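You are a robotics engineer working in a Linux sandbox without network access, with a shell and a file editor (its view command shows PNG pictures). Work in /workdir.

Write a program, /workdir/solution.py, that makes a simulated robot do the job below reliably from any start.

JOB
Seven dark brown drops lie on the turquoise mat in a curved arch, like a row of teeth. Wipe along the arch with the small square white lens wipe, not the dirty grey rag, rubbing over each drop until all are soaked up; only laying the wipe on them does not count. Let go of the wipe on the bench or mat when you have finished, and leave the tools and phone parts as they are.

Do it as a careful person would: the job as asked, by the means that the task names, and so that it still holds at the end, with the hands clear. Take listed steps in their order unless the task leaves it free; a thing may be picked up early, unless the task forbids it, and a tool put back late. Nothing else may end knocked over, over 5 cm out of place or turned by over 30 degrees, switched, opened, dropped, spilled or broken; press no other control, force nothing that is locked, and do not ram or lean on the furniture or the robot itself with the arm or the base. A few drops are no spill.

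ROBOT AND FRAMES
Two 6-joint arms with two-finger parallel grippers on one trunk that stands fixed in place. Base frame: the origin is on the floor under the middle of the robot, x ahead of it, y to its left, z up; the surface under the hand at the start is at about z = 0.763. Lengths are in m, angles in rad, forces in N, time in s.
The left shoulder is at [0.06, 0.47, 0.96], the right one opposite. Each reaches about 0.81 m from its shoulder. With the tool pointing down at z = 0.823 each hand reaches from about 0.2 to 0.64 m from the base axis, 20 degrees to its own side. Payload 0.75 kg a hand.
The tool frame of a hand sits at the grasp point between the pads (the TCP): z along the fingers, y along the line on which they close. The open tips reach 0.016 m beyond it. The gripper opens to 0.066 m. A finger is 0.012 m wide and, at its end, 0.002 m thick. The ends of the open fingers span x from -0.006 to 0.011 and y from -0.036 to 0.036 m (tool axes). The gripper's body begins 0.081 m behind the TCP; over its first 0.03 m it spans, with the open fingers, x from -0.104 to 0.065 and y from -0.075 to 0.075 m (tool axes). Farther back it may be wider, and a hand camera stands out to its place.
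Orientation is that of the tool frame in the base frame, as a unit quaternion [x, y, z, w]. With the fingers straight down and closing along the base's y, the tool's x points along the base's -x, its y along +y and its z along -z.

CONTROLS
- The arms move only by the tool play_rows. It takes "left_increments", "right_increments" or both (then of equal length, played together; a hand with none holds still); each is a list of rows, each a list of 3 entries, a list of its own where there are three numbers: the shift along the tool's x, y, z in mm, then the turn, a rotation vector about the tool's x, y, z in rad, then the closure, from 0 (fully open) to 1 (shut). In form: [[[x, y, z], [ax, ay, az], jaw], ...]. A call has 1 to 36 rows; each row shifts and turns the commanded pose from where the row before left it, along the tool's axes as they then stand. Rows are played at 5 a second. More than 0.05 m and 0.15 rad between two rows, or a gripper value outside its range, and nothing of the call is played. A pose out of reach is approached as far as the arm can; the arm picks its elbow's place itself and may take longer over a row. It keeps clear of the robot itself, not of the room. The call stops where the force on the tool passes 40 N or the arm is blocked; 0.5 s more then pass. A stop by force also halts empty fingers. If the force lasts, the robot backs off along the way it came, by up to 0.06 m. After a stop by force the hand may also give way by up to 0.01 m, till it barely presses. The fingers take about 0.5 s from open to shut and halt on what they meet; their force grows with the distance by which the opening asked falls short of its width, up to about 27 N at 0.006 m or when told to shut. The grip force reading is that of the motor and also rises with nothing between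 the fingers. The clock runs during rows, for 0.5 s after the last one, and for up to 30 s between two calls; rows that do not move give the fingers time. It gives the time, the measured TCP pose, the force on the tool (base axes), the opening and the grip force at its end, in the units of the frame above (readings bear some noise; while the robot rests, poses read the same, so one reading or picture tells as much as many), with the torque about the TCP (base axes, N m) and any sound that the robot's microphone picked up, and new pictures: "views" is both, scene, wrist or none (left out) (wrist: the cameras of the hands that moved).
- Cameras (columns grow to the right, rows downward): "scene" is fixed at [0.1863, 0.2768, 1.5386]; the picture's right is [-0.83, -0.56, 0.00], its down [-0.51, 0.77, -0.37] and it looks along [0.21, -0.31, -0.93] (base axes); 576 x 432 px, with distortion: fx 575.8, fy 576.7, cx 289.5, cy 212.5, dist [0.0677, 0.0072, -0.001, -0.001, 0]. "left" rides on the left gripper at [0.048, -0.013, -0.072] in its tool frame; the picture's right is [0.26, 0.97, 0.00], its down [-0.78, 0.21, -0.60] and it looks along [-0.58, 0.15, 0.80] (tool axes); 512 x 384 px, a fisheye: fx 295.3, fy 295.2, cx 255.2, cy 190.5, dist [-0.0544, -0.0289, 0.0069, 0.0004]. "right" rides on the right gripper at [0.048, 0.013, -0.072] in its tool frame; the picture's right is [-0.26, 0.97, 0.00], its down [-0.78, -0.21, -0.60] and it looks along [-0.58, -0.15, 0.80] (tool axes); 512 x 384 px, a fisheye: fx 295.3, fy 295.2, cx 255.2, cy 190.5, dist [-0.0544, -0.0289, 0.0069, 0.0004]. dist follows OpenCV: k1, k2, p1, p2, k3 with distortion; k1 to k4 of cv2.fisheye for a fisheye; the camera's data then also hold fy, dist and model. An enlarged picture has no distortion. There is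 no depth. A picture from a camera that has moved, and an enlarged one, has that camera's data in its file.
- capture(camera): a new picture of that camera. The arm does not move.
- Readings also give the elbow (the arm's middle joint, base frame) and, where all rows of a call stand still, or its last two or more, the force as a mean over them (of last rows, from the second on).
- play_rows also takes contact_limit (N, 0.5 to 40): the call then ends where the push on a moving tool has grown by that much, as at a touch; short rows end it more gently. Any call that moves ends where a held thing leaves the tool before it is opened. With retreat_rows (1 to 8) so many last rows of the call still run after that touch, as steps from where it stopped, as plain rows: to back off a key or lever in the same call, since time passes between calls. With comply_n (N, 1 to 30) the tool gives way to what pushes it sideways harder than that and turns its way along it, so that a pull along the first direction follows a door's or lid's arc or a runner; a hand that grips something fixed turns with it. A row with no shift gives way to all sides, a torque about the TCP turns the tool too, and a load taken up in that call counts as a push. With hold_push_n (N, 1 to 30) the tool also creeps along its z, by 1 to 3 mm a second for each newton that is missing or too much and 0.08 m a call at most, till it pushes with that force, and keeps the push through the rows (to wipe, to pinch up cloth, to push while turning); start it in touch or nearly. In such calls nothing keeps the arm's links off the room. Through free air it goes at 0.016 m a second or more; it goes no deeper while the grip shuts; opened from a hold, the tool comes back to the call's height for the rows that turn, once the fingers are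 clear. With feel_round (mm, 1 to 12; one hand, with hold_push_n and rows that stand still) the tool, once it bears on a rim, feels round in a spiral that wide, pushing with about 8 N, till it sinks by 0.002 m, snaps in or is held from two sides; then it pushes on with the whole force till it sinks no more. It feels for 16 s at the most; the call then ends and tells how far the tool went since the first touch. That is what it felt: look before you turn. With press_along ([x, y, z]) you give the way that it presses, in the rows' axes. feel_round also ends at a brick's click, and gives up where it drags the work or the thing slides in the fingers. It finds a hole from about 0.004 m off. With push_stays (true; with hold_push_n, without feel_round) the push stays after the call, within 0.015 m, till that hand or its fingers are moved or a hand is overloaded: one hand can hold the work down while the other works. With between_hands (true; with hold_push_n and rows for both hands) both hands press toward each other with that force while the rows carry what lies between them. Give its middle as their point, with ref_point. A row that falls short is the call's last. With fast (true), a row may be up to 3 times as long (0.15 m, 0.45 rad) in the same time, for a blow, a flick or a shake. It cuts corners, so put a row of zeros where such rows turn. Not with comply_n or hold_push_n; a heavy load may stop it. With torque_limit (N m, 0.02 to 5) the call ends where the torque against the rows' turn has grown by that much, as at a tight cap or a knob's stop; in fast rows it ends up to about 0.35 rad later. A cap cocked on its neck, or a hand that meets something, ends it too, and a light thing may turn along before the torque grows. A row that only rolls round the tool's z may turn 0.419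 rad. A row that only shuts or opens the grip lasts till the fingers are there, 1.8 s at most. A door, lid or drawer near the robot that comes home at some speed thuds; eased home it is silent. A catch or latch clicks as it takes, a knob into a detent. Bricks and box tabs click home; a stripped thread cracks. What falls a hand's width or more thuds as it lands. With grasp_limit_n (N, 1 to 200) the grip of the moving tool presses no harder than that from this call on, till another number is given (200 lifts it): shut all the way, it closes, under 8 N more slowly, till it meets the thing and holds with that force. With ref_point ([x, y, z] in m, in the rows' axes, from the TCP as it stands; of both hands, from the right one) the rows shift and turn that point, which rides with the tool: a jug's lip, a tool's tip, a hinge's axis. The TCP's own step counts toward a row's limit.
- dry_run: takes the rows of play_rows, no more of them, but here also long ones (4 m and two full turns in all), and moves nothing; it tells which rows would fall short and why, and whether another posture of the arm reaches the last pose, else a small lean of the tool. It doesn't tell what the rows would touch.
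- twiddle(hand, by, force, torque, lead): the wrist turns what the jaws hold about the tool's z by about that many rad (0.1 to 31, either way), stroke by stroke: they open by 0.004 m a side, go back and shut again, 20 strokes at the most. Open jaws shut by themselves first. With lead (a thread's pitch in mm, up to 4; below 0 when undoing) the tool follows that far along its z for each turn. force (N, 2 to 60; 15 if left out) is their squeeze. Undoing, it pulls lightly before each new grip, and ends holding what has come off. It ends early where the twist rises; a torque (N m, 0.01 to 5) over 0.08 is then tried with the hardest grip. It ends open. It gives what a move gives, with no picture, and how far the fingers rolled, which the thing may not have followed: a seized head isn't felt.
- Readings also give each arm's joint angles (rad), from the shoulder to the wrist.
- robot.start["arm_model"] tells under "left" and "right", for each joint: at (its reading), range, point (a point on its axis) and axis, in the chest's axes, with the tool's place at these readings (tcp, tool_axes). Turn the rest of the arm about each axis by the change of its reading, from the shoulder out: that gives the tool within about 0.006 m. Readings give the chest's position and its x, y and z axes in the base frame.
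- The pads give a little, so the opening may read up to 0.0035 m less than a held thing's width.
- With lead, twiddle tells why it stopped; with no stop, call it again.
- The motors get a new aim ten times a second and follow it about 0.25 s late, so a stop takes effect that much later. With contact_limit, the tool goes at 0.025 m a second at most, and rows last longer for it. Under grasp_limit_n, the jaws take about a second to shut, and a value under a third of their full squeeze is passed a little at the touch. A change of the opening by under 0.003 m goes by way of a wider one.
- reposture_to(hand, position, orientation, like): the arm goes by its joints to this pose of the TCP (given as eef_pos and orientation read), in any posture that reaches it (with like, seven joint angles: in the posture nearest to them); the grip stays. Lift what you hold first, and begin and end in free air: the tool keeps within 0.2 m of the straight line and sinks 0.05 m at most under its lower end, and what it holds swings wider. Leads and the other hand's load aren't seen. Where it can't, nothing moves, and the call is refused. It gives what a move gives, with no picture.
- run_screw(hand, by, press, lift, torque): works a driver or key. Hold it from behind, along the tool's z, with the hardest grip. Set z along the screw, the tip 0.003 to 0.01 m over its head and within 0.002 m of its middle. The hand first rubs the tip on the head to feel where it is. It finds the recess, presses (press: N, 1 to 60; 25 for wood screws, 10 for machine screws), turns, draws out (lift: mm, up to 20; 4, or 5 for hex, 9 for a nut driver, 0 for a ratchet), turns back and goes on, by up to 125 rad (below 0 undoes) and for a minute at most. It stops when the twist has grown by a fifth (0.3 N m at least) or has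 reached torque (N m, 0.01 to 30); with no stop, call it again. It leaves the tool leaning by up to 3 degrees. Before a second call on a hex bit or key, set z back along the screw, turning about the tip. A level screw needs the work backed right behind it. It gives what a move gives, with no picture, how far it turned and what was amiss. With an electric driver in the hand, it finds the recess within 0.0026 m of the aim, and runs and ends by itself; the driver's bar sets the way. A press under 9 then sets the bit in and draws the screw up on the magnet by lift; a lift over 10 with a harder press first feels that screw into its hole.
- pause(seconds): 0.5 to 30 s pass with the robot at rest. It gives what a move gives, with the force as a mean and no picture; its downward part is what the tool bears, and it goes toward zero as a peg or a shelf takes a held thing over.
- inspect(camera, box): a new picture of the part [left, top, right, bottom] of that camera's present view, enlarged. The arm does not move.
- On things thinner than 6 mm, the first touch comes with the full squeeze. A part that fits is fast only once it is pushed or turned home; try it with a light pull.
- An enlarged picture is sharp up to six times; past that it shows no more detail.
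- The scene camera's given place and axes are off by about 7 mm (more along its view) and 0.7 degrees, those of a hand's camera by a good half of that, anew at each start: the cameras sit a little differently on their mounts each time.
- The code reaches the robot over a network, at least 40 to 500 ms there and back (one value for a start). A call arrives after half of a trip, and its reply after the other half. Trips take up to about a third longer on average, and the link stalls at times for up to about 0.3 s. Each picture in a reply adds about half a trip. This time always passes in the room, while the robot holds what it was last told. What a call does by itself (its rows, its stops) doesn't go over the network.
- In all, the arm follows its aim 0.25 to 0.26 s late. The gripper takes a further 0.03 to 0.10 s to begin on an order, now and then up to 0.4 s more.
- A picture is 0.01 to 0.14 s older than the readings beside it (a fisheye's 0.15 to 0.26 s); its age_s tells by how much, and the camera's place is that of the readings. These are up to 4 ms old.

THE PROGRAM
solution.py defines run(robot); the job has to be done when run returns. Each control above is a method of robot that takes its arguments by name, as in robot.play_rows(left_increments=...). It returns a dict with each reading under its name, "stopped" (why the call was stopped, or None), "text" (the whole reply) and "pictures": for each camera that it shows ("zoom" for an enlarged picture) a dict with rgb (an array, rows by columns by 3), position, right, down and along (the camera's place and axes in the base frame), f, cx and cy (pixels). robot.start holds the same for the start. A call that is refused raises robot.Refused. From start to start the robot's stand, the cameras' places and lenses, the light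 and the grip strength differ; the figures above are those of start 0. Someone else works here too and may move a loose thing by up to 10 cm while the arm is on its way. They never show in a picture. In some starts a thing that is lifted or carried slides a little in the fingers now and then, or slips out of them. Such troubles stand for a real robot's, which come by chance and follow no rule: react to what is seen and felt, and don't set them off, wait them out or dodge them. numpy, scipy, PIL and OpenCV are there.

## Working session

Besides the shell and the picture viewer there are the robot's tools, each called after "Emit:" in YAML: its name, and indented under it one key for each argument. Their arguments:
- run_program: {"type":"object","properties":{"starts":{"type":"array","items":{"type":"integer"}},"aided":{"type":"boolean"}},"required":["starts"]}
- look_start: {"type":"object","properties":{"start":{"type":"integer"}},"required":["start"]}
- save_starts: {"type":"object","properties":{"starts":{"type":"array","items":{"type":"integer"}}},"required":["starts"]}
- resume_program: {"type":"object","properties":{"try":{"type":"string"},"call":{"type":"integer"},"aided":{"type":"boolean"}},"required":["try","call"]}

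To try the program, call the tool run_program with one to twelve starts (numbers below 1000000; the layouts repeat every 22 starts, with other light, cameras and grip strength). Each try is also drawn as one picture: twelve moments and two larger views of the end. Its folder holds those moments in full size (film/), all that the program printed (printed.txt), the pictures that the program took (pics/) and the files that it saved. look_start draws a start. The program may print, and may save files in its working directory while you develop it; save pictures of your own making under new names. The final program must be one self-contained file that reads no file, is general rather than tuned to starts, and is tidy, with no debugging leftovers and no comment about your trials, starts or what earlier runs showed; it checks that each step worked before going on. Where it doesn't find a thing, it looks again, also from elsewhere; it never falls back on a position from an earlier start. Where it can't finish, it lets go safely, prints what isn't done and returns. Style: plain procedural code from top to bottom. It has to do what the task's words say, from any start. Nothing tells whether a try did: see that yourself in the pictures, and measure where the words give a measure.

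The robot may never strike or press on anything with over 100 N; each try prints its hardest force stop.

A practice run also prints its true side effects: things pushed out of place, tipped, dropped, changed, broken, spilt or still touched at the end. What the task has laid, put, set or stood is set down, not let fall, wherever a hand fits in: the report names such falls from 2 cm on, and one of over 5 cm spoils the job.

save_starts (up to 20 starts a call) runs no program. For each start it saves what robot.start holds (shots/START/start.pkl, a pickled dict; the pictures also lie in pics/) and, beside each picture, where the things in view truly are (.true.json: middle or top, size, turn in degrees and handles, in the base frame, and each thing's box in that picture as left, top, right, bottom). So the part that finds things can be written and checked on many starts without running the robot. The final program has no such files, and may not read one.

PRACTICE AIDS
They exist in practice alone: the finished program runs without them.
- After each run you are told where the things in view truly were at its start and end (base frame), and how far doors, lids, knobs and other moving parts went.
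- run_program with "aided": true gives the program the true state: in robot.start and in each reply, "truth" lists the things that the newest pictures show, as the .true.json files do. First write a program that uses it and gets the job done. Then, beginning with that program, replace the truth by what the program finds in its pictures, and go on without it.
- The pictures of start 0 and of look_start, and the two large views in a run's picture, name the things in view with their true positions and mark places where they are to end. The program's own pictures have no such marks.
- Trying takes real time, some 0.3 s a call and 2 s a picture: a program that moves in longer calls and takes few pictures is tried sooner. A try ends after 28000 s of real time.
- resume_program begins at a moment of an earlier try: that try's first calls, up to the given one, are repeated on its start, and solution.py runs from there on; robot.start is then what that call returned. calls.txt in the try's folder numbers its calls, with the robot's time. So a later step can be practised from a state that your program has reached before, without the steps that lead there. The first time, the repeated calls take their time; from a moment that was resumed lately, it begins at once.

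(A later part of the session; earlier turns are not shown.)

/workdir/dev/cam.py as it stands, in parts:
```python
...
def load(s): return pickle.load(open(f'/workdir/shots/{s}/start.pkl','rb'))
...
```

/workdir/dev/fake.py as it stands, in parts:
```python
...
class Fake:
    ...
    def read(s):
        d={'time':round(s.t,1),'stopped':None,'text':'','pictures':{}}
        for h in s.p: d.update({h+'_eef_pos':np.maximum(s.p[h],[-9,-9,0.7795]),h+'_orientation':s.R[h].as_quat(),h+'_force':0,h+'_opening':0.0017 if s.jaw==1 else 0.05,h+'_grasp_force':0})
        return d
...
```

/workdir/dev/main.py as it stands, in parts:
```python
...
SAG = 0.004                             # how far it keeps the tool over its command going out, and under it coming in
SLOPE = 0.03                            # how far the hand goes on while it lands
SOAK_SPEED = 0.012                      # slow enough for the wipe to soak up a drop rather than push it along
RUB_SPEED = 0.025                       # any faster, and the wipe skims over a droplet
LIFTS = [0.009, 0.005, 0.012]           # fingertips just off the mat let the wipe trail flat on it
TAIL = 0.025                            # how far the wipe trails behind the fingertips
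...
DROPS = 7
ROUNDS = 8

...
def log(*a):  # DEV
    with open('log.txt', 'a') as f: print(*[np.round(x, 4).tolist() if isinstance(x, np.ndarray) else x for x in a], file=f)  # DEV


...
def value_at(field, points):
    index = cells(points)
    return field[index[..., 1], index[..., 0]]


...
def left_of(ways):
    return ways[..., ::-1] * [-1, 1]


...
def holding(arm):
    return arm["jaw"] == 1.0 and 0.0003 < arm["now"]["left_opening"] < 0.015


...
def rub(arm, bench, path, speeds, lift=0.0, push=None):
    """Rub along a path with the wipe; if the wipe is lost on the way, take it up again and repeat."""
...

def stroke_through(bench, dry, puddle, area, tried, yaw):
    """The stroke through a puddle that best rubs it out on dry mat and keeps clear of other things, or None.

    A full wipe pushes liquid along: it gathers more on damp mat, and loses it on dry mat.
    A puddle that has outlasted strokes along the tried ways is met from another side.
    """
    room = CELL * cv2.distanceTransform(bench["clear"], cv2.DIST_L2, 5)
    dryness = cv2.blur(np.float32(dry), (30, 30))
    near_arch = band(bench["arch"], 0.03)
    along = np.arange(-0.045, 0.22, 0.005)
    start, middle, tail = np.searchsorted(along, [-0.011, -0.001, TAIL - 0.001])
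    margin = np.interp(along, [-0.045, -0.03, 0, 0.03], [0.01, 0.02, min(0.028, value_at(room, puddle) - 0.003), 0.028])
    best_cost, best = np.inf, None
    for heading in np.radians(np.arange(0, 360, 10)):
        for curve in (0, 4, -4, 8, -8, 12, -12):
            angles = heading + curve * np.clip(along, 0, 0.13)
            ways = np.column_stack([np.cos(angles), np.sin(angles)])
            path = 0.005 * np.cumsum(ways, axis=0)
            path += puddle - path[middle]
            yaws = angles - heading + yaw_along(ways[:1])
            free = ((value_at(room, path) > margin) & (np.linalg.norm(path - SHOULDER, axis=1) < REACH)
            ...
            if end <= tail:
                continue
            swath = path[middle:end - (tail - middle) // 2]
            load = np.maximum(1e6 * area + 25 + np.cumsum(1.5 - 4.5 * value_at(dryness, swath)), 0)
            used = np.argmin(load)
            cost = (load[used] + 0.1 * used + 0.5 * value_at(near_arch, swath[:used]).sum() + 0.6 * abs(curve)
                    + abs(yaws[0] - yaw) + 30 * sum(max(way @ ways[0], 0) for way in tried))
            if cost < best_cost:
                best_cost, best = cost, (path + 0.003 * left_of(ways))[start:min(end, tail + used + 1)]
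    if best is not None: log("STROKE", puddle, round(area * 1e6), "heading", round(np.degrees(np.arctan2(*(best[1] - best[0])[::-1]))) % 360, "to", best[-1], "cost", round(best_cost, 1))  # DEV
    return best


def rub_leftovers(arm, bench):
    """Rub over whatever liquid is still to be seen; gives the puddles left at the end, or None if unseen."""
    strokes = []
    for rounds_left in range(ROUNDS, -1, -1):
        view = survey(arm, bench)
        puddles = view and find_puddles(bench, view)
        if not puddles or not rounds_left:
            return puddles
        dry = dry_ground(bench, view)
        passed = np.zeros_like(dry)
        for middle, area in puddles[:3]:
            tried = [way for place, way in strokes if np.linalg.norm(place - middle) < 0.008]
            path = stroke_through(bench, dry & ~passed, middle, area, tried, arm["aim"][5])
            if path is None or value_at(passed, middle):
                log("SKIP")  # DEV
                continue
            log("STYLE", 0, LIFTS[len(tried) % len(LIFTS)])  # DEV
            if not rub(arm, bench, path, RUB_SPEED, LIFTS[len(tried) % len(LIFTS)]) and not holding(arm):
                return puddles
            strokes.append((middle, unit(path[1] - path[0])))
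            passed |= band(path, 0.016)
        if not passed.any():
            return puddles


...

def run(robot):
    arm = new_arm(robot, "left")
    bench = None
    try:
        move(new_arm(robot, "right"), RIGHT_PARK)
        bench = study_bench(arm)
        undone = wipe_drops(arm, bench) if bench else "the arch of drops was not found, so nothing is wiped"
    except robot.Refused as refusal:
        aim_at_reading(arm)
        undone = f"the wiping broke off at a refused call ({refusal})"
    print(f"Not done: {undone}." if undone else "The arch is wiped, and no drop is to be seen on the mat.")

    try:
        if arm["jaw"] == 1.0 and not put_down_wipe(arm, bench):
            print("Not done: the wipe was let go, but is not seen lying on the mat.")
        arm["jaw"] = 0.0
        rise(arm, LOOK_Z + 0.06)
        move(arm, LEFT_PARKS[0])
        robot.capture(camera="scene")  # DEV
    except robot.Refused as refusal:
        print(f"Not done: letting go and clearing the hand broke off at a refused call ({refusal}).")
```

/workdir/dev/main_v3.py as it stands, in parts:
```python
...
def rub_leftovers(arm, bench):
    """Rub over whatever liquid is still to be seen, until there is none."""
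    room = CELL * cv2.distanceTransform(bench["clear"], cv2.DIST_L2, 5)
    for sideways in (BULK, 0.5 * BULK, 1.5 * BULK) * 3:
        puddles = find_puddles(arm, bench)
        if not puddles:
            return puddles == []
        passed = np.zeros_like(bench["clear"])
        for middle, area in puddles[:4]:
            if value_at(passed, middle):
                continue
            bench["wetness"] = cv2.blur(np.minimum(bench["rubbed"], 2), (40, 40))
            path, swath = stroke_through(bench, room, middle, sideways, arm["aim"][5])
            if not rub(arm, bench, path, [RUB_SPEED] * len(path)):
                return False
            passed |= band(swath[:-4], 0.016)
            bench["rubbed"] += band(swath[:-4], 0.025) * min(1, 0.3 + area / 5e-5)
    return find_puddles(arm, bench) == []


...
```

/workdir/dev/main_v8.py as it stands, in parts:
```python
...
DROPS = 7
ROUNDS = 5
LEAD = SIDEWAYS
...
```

```bash
cd /workdir/dev; python tot.py 045_start41 045_start46 045_start48 045_start51; python ov.py 045_start46:1:6 045_start48:1:5; cat /workdir/runs/045_start46/printed.txt; ls /workdir/runs/045_start46
```

```text
045_start41 drop OD [0.66 1.15 1.89] (droplet aOD g | film area/10, film aOD b-r)
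   1360|  43,  3  241| 654, 75   92|1064,103   51|1139, 99   52|1175,102   82|1200,106  104|1226,114  109|1264,111  114|1286,122  120|1309,125
   film OD last [0.055 0.063 0.064]
045_start46 drop OD [0.6  1.12 1.79] (droplet aOD g | film area/10, film aOD b-r)
   1314|  44,  5  373| 419, 75   62|1059,204   63|1265,237   14|1339,237   22|1398,252   15|1431,255   28|1454,258   33|1464,269   20|1517,269
   film OD last [0.043 0.059 0.06 ]
045_start48 drop OD [0.62 1.14 1.86] (droplet aOD g | film area/10, film aOD b-r)
   1350|  47,  5  288| 945,168  120|1225,185  111|1285,190   14|1489,204   30|1497,216    9|1553,217   32|1558,219   32|1607,223   82|1614,229
   film OD last [0.045 0.058 0.06 ]
045_start51 drop OD [0.65 1.12 1.74] (droplet aOD g | film area/10, film aOD b-r)
   1369|  44,  5  329| 806,-18  194|1299,-83   87|1375,-100   42|1463,-110   44|1540,-108   21|1604,-120   18|1612,-114   34|1626,-117   31|1634,-123
   film OD last [0.06  0.065 0.053]
    [146, 150, 177, 149, 137, 194, 178]
045_start46/1 n 7 area 1131 aOD 1405 near sites 1405
    [201, 105, 75, 50]
045_start46/2 n 4 area 431 aOD 395 near sites 91
    [12, 3, 6, 51]
045_start46/3 n 4 area 72 aOD 40 near sites 28
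    [14, 5, 38]
045_start46/4 n 3 area 57 aOD 34 near sites 20
    [2]
045_start46/5 n 1 area 2 aOD 1 near sites 0
    [149, 138, 178, 145, 146, 196, 180]
045_start48/1 n 7 area 1132 aOD 1449 near sites 1449
    [82, 80, 65, 24, 50]
045_start48/2 n 5 area 301 aOD 252 near sites 90
    [5, 7, 8, 47, 22, 16]
045_start48/3 n 6 area 106 aOD 77 near sites 21
    [6, 7, 53, 38]
045_start48/4 n 4 area 103 aOD 76 near sites 22
Not done: 2 droplet(s), 33 mm2 in all, are left on the mat.
calls.txt
film
film.png
log.txt
pics
printed.txt
solution.py
```

View /tmp/o.png

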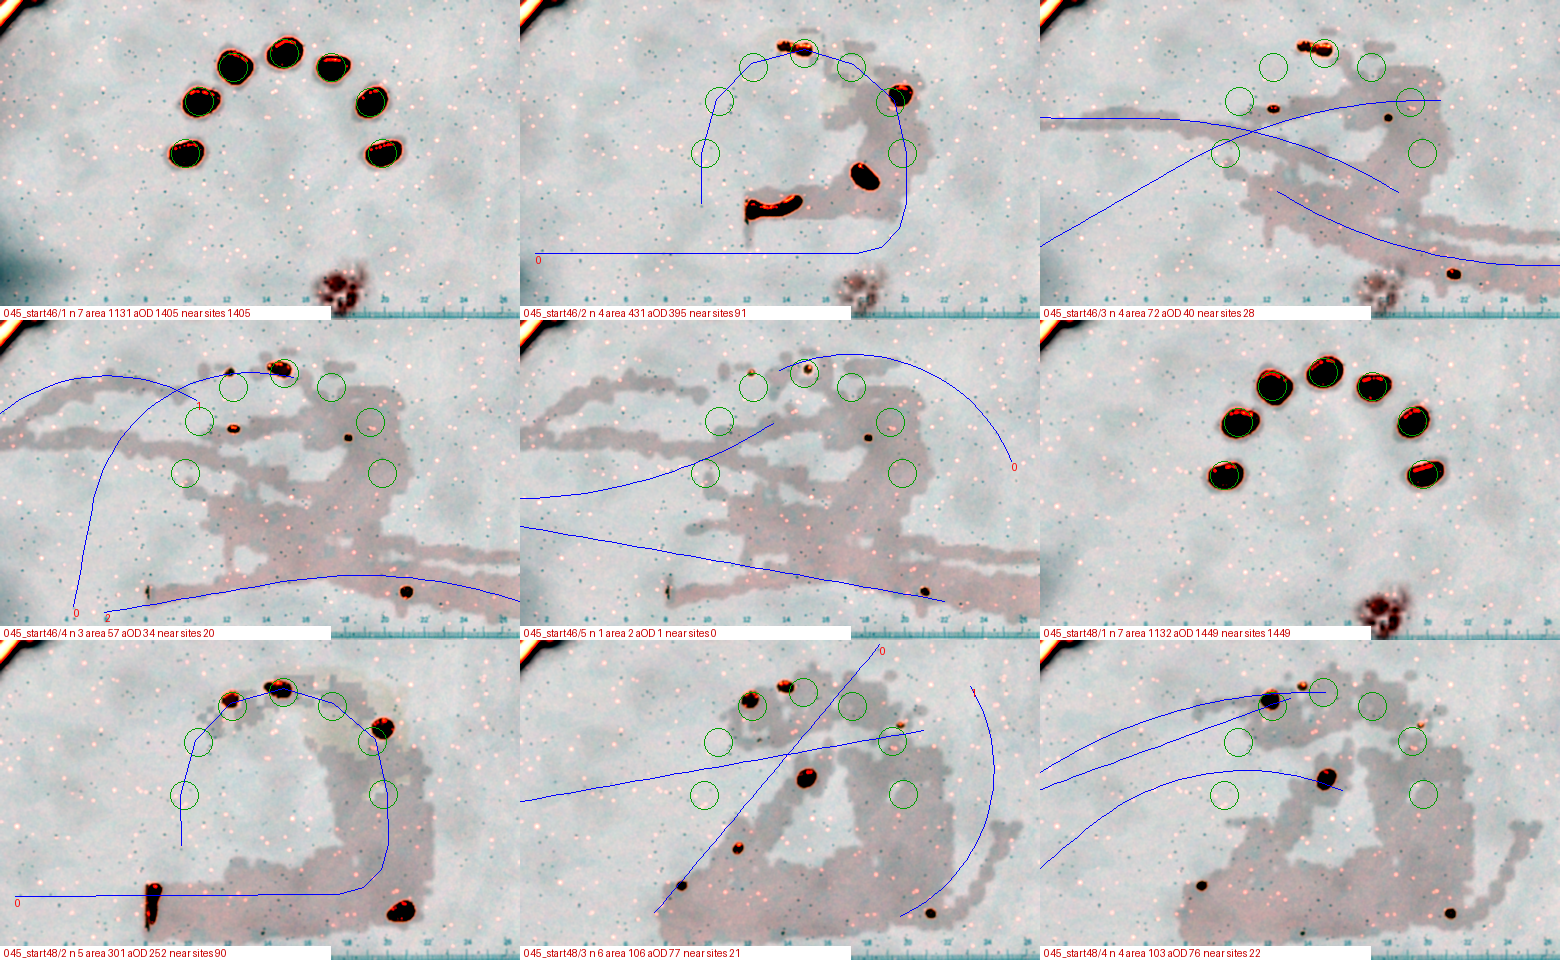

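```bash
cd /workdir; python -c "
import json
j=json.load(open('shots/0/pics/000_scene.true.json'))
for t in (j if isinstance(j,list) else j.get('things',j)): print(str(t)[:230])
"; cd dev; python eff.py 045 | awk '{print}' | head -150 | cut -c1-90 | grep -v "^STYLE" | wc -l; cat hp.py
```

```text
{'name': 'lens wipe', 'centre': [0.39, 0.19, 0.764], 'corners': [[0.436, 0.224, 0.766], [0.365, 0.242, 0.767], [0.343, 0.156, 0.763], [0.415, 0.139, 0.764]], 'top_z': 0.767, 'own_corners': [[0.365, 0.242, 0.767], [0.343, 0.156, 0.
{'name': 'film tab', 'centre': [0.397, 0.286, 0.76], 'size': [0.007, 0.012, 0.001], 'yaw': -90.0, 'tilt': 0, 'foot_top_z': [0.76, 0.761]}
{'name': 'new screen', 'centre': [0.443, 0.33, 0.769], 'size': [0.156, 0.07, 0.002], 'yaw': -178.0, 'tilt': 180, 'foot_top_z': [0.768, 0.77], 'box': [113, 349, 160, 422]}
{'name': 'backlight panel', 'centre': [0.426, 0.325, 0.761], 'size': [0.15, 0.064, 0.002], 'yaw': -177.0, 'tilt': 0, 'foot_top_z': [0.76, 0.762], 'box': [138, 363, 172, 423]}
{'name': 'open phone frame', 'centre': [0.435, 0.328, 0.765], 'size': [0.158, 0.072, 0.007], 'yaw': 179.0, 'tilt': 0, 'foot_top_z': [0.762, 0.768], 'box': [111, 363, 166, 427]}
{'name': 'contact strip', 'centre': [0.344, 0.377, 0.76], 'size': [0.011, 0.003, 0.001], 'yaw': -90.0, 'tilt': 0, 'foot_top_z': [0.76, 0.761]}
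{'name': 'contact strip', 'centre': [0.338, 0.379, 0.76], 'size': [0.011, 0.003, 0.001], 'yaw': -90.0, 'tilt': 0, 'foot_top_z': [0.76, 0.761]}
{'name': 'tape wad', 'centre': [0.341, 0.392, 0.761], 'size': [0.011, 0.023, 0.002], 'yaw': -90.0, 'tilt': 0, 'foot_top_z': [0.76, 0.762]}
{'name': 'charging port flex', 'centre': [0.484, 0.216, 0.766], 'size': [0.012, 0.031, 0.003], 'yaw': -118.0, 'tilt': 9, 'foot_top_z': [0.762, 0.769]}
{'name': 'toothbrush head', 'centre': [0.473, 0.194, 0.769], 'size': [0.063, 0.014, 0.013], 'yaw': -43.0, 'tilt': 0, 'foot_top_z': [0.763, 0.776], 'box': [139, 249, 152, 293]}
{'name': 'steel spatula', 'centre': [0.358, -0.104, 0.765], 'size': [0.088, 0.011, 0.001], 'yaw': 54.0, 'tilt': 13, 'foot_top_z': [0.763, 0.766], 'box': [301, 144, 355, 167]}
{'name': 'black tweezers arm', 'centre': [0.396, -0.099, 0.767], 'moves': 'turns', 'axis': [0.49, -0.87, 0.0], 'pivot': [0.357, -0.121, 0.765], 'now': 3.0, 'shut_open': [3.0, 0.0], 'box': [263, 140, 336, 150]}
{'name': 'black tweezers', 'centre': [0.403, -0.095, 0.764], 'size': [0.115, 0.01, 0.002], 'yaw': 29.0, 'tilt': 0, 'foot_top_z': [0.763, 0.765], 'box': [263, 143, 337, 151]}
{'name': 'glue syringe plunger', 'centre': [0.417, -0.108, 0.766], 'handles': [[0.399, -0.118, 0.767]], 'moves': 'slides', 'axis': [0.87, 0.5, -0.01], 'now': 0.0, 'shut_open': [0.0, 0.019], 'box': [297, 130, 310, 139]}
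{'name': 'circuit strip', 'centre': [0.516, 0.183, 0.763], 'size': [0.02, 0.007, 0.001], 'yaw': -90.0, 'tilt': 0, 'foot_top_z': [0.763, 0.764], 'box': [123, 243, 134, 254]}
{'name': 'keypad phone', 'centre': [0.561, 0.324, 0.767], 'size': [0.1, 0.046, 0.014], 'yaw': -94.0, 'tilt': 0, 'foot_top_z': [0.76, 0.773]}
147
"""hand pictures after each stroke: hp.py RUN"""
import sys,glob,numpy as np
from PIL import Image,ImageDraw
d='/workdir/runs/'+sys.argv[1]; sys.argv[1:]=[sys.argv[1]]
sys.path.insert(0,'/workdir/dev'); import eff
L=open(d+'/log.txt').read().splitlines()
fs=sorted(glob.glob(d+'/pics/*left.png'),key=lambda f:int(f.split('/')[-1].split('_')[0]))[1:]
ev=[l for l in L if l.startswith(('HANDPIC','seen','wipe ','lying'))]
fs=[f for f,e in zip(fs,ev) if e.startswith('HANDPIC')]
T=[]
for k,f in enumerate(fs,1):
    I=Image.open(f).convert('RGB').crop((205,30,365,190)).resize((200,200),Image.LANCZOS); p=[p for p in eff.rows if p.get('k')==k]
    if p: p=p[0]; ImageDraw.Draw(I).text((2,2),'%d %s z%.3f\n%d>%d h%d'%(k,p['style'],p['z'],p['area'],p['after'],p['head']),fill=(255,255,0))
    T.append(I)
n=7; O=Image.new('RGB',(200*n,200*((len(T)+n-1)//n)))
for k,t in enumerate(T): O.paste(t,(200*(k%n),200*(k//n)))
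O.save('/tmp/h.png')
```

```bash
cd /workdir/dev; cat > heat.py <<'E'
import glob,re,ast,numpy as np,sys
from PIL import Image,ImageDraw
ims={k:Image.new('RGB',(760,520),'white') for k in ('first','later')}
px=lambda p:(420-p[1]*2400,130-p[0]*2400)
n=0
for d in sorted(glob.glob('/workdir/runs/*')):
    try: L=open(d+'/log.txt').read().splitlines()
    except: continue
    try:
        shift=np.array(ast.literal_eval(re.search(r'shift (\[.*?\])',[l for l in L if l.startswith('seen')][0]).group(1)))
        arch=np.array(ast.literal_eval([l for l in L if l.startswith('arch [')][0][5:]))+shift
    except Exception as e: continue
    S=[l for l in L if l.startswith('SURVEY') and '[' in l]
    G=[l for l in L if l.startswith('GLIDE')]
    if not S or len(arch)!=7: continue
    rl=False
    if G:
        g=np.array(ast.literal_eval(G[0][6:])); rl=g[0][1]<arch[:,1].mean()
    n+=1; c=arch.mean(0); print(d[-11:],'RL' if rl else '',end='; ')
    for k,l in enumerate(S):
        try: P=ast.literal_eval(l[l.index('['):])
        except: continue
        D=ImageDraw.Draw(ims['first' if k==0 else 'later'])
        for q in P:
            a,x,y=q[:3]; u,v=px(np.array([x,y])-c); r=np.sqrt(a/np.pi)*1.2
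            D.ellipse([u-r,v-r,u+r,v+r],outline=(255,0,0) if rl else (0,0,200))
for I in ims.values():
    D=ImageDraw.Draw(I)
    for q in arch-c: u,v=px(q); D.ellipse([u-19,v-19,u+19,v+19],outline=(0,170,0),width=2)
O=Image.new('RGB',(1520,520)); O.paste(ims['first'],(0,0)); O.paste(ims['later'],(760,0)); O.save('/tmp/o.png'); print(n)
E
python heat.py
```

```text
020_start31 ; /020_start5 ; /020_start7 ; /021_start7 ; /023_start7 ; /024_start7 ; /025_start7 ; /026_start0 ; /027_start7 ; /028_start0 ; /029_start0 RL; /030_start0 RL; /031_start7 ; /032_start7 ; /033_start7 ; /034_start7 ; /035_start7 RL; /036_start1 ; 036_start10 ; 036_start13 ; /036_start4 ; /037_start1 ; 037_start10 RL; 037_start13 ; /037_start4 ; /038_start1 ; 038_start10 ; 038_start13 ; /038_start4 ; 039_start10 ; 039_start13 ; /039_start2 ; /039_start3 ; 040_start10 RL; 040_start13 ; /040_start2 RL; /040_start3 RL; 041_start40 ; 041_start41 ; 041_start44 ; 041_start45 ; 043_start40 ; 043_start41 ; 043_start44 ; 043_start45 ; 045_start41 ; 045_start44 ; 045_start46 ; 045_start47 ; 045_start48 ; 045_start49 ; 045_start50 ; 045_start51 ; 53
```

View /tmp/o.png

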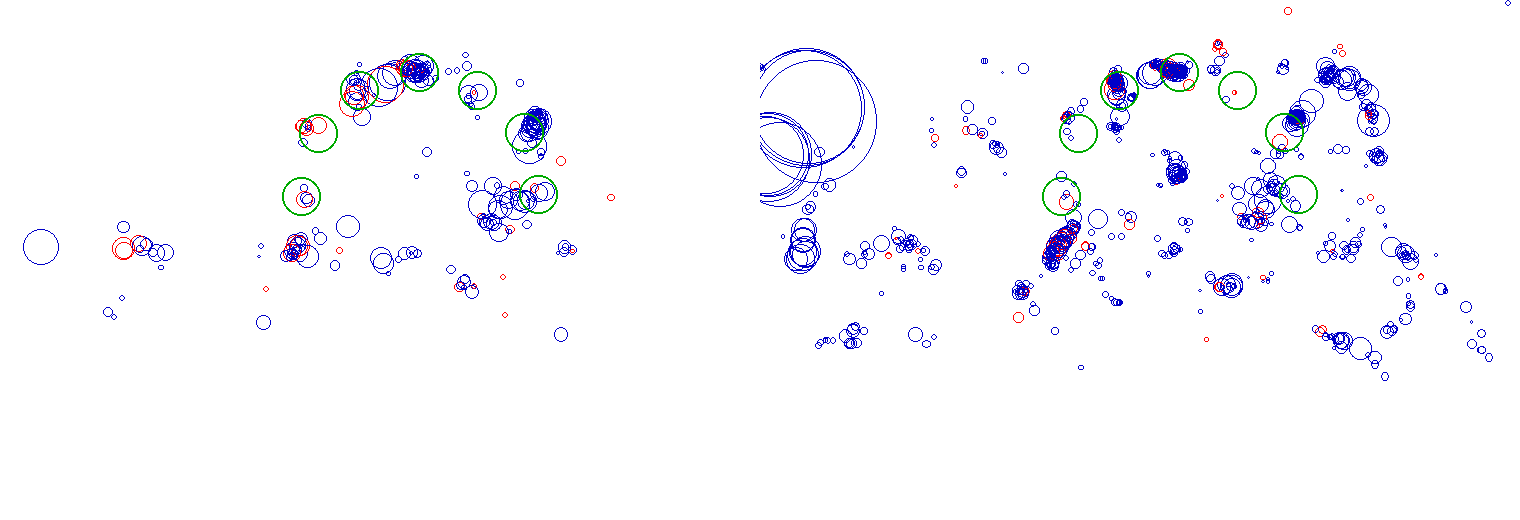

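```bash
cd /workdir/dev; cp main.py main_v9.py; python - <<'E'
s=open('main.py').read()
s=s.replace('SLOPE = 0.03  ','SLOPE = 0.04  ').replace('ROUNDS = 8','ROUNDS = 5')
s=s.replace('def stroke_through(bench, dry, puddle, area, tried, yaw):','def stroke_through(bench, dry, puddle, area, tried, yaw, lead, offset):')
s=s.replace('''    along = np.arange(-0.045, 0.22, 0.005)
    start, middle, tail = np.searchsorted(along, [-0.011, -0.001, TAIL - 0.001])
    margin = np.interp(along, [-0.045, -0.03, 0, 0.03], [0.01, 0.02, min(0.028, value_at(room, puddle) - 0.003), 0.028])
''','''    along = np.arange(-0.035 - lead, 0.22, 0.005)
    start, middle, tail = np.searchsorted(along, np.array([-lead, 0, TAIL]) - 0.001)
    margin = np.interp(along, [along[0], along[3], 0, 0.03], [0.01, 0.02, min(0.028, value_at(room, puddle) - 0.003), 0.028])
''')
s=s.replace('(path + 0.003 * left_of(ways))','(path + offset * left_of(ways))')
s=s.replace('''            path = stroke_through(bench, dry & ~passed, middle, area, tried, arm["aim"][5])
''','''            lift, offset, slow, lead = (float(RNG.choice(o)) for o in ([0.007, 0.011, 0.015], [0.002, 0.009], [0.007, 0.025], [0.01, 0.025]))
            path = stroke_through(bench, dry & ~passed, middle, area, tried, arm["aim"][5], lead, offset)
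''')
s=s.replace('''            log("STYLE", 0, LIFTS[len(tried) % len(LIFTS)])  # DEV
            if not rub(arm, bench, path, RUB_SPEED, LIFTS[len(tried) % len(LIFTS)]) and not holding(arm):
''','''            log("STYLE", lift, offset, slow, lead)  # DEV
            past = 0.005 * np.arange(len(path)) - lead
            if not rub(arm, bench, path, np.where((past > -0.005) & (past < 0.05), slow, RUB_SPEED), lift) and not holding(arm):
''')
s=s.replace('puddles[:3]','puddles[:4]')
s=s.replace('''def run(robot):
''','''def run(robot):
    globals()["RNG"] = np.random.default_rng(int(1e4 * sum(robot.start["left_eef_pos"])))
''')
open('exp.py','w').write(s)
E
cp exp.py ../solution.py; cat /tmp/t.py | head -40
```

```text
import sys; sys.path.insert(0,'/workdir/dev')
import fake, main as M, numpy as np, time
r=fake.Fake(0); r.capture=lambda **k:None; arm=M.new_arm(r,'left'); v=M.top_view(r.start['pictures']['scene'])
arch=np.array([[0.3382,0.1657],[0.3641,0.1589],[0.3808,0.1412],[0.388,0.1162],[0.381,0.0926],[0.3636,0.0729],[0.3383,0.0669]])+[0.06,-0.055]
b=M.map_bench(v,arch,np.zeros(2)); arm['jaw']=1.0; M.move(arm,[0.39,0.19,0.82]); b['before']=v
M.survey=lambda a,b:v; M.ROUNDS=1; M.hand_view=lambda a:v
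t=time.time(); print(M.rub_arch(arm,b),r.t); print(M.rub_leftovers(arm,b) is None,r.t,r.mx,time.time()-t); print(M.put_down_wipe(arm,b),r.t)
```

```bash
cd /workdir/dev; sed -e 's/import fake, main as M/import fake, exp as M/' -e 's/^r=fake/M.RNG=np.random.default_rng(1); r=fake/' /tmp/t.py > /tmp/t2.py; cd /tmp && python /tmp/t2.py; grep -c STYLE /tmp/log.txt; tail -3 /tmp/log.txt | cut -c1-200
```

```text
True 38.599999999999994
False 84.79999999999997 0.13549929023282872 0.2156693935394287
True 99.99999999999997
3
    12  t 98.8 [0.4132, 0.1657, 0.824] [-0.0, -0.0, 0.0] [0.0, 0.0, 0.0] F 0 open 0.05   
    2  t 100.0 [0.4132, 0.1957, 0.824] [-0.0, -0.0, 0.0] [0.0, 0.0, 0.0] F 0 open 0.05   
lying [0.3956, 0.1947] [0.3956, 0.1947] [0.3782, 0.1807]
```

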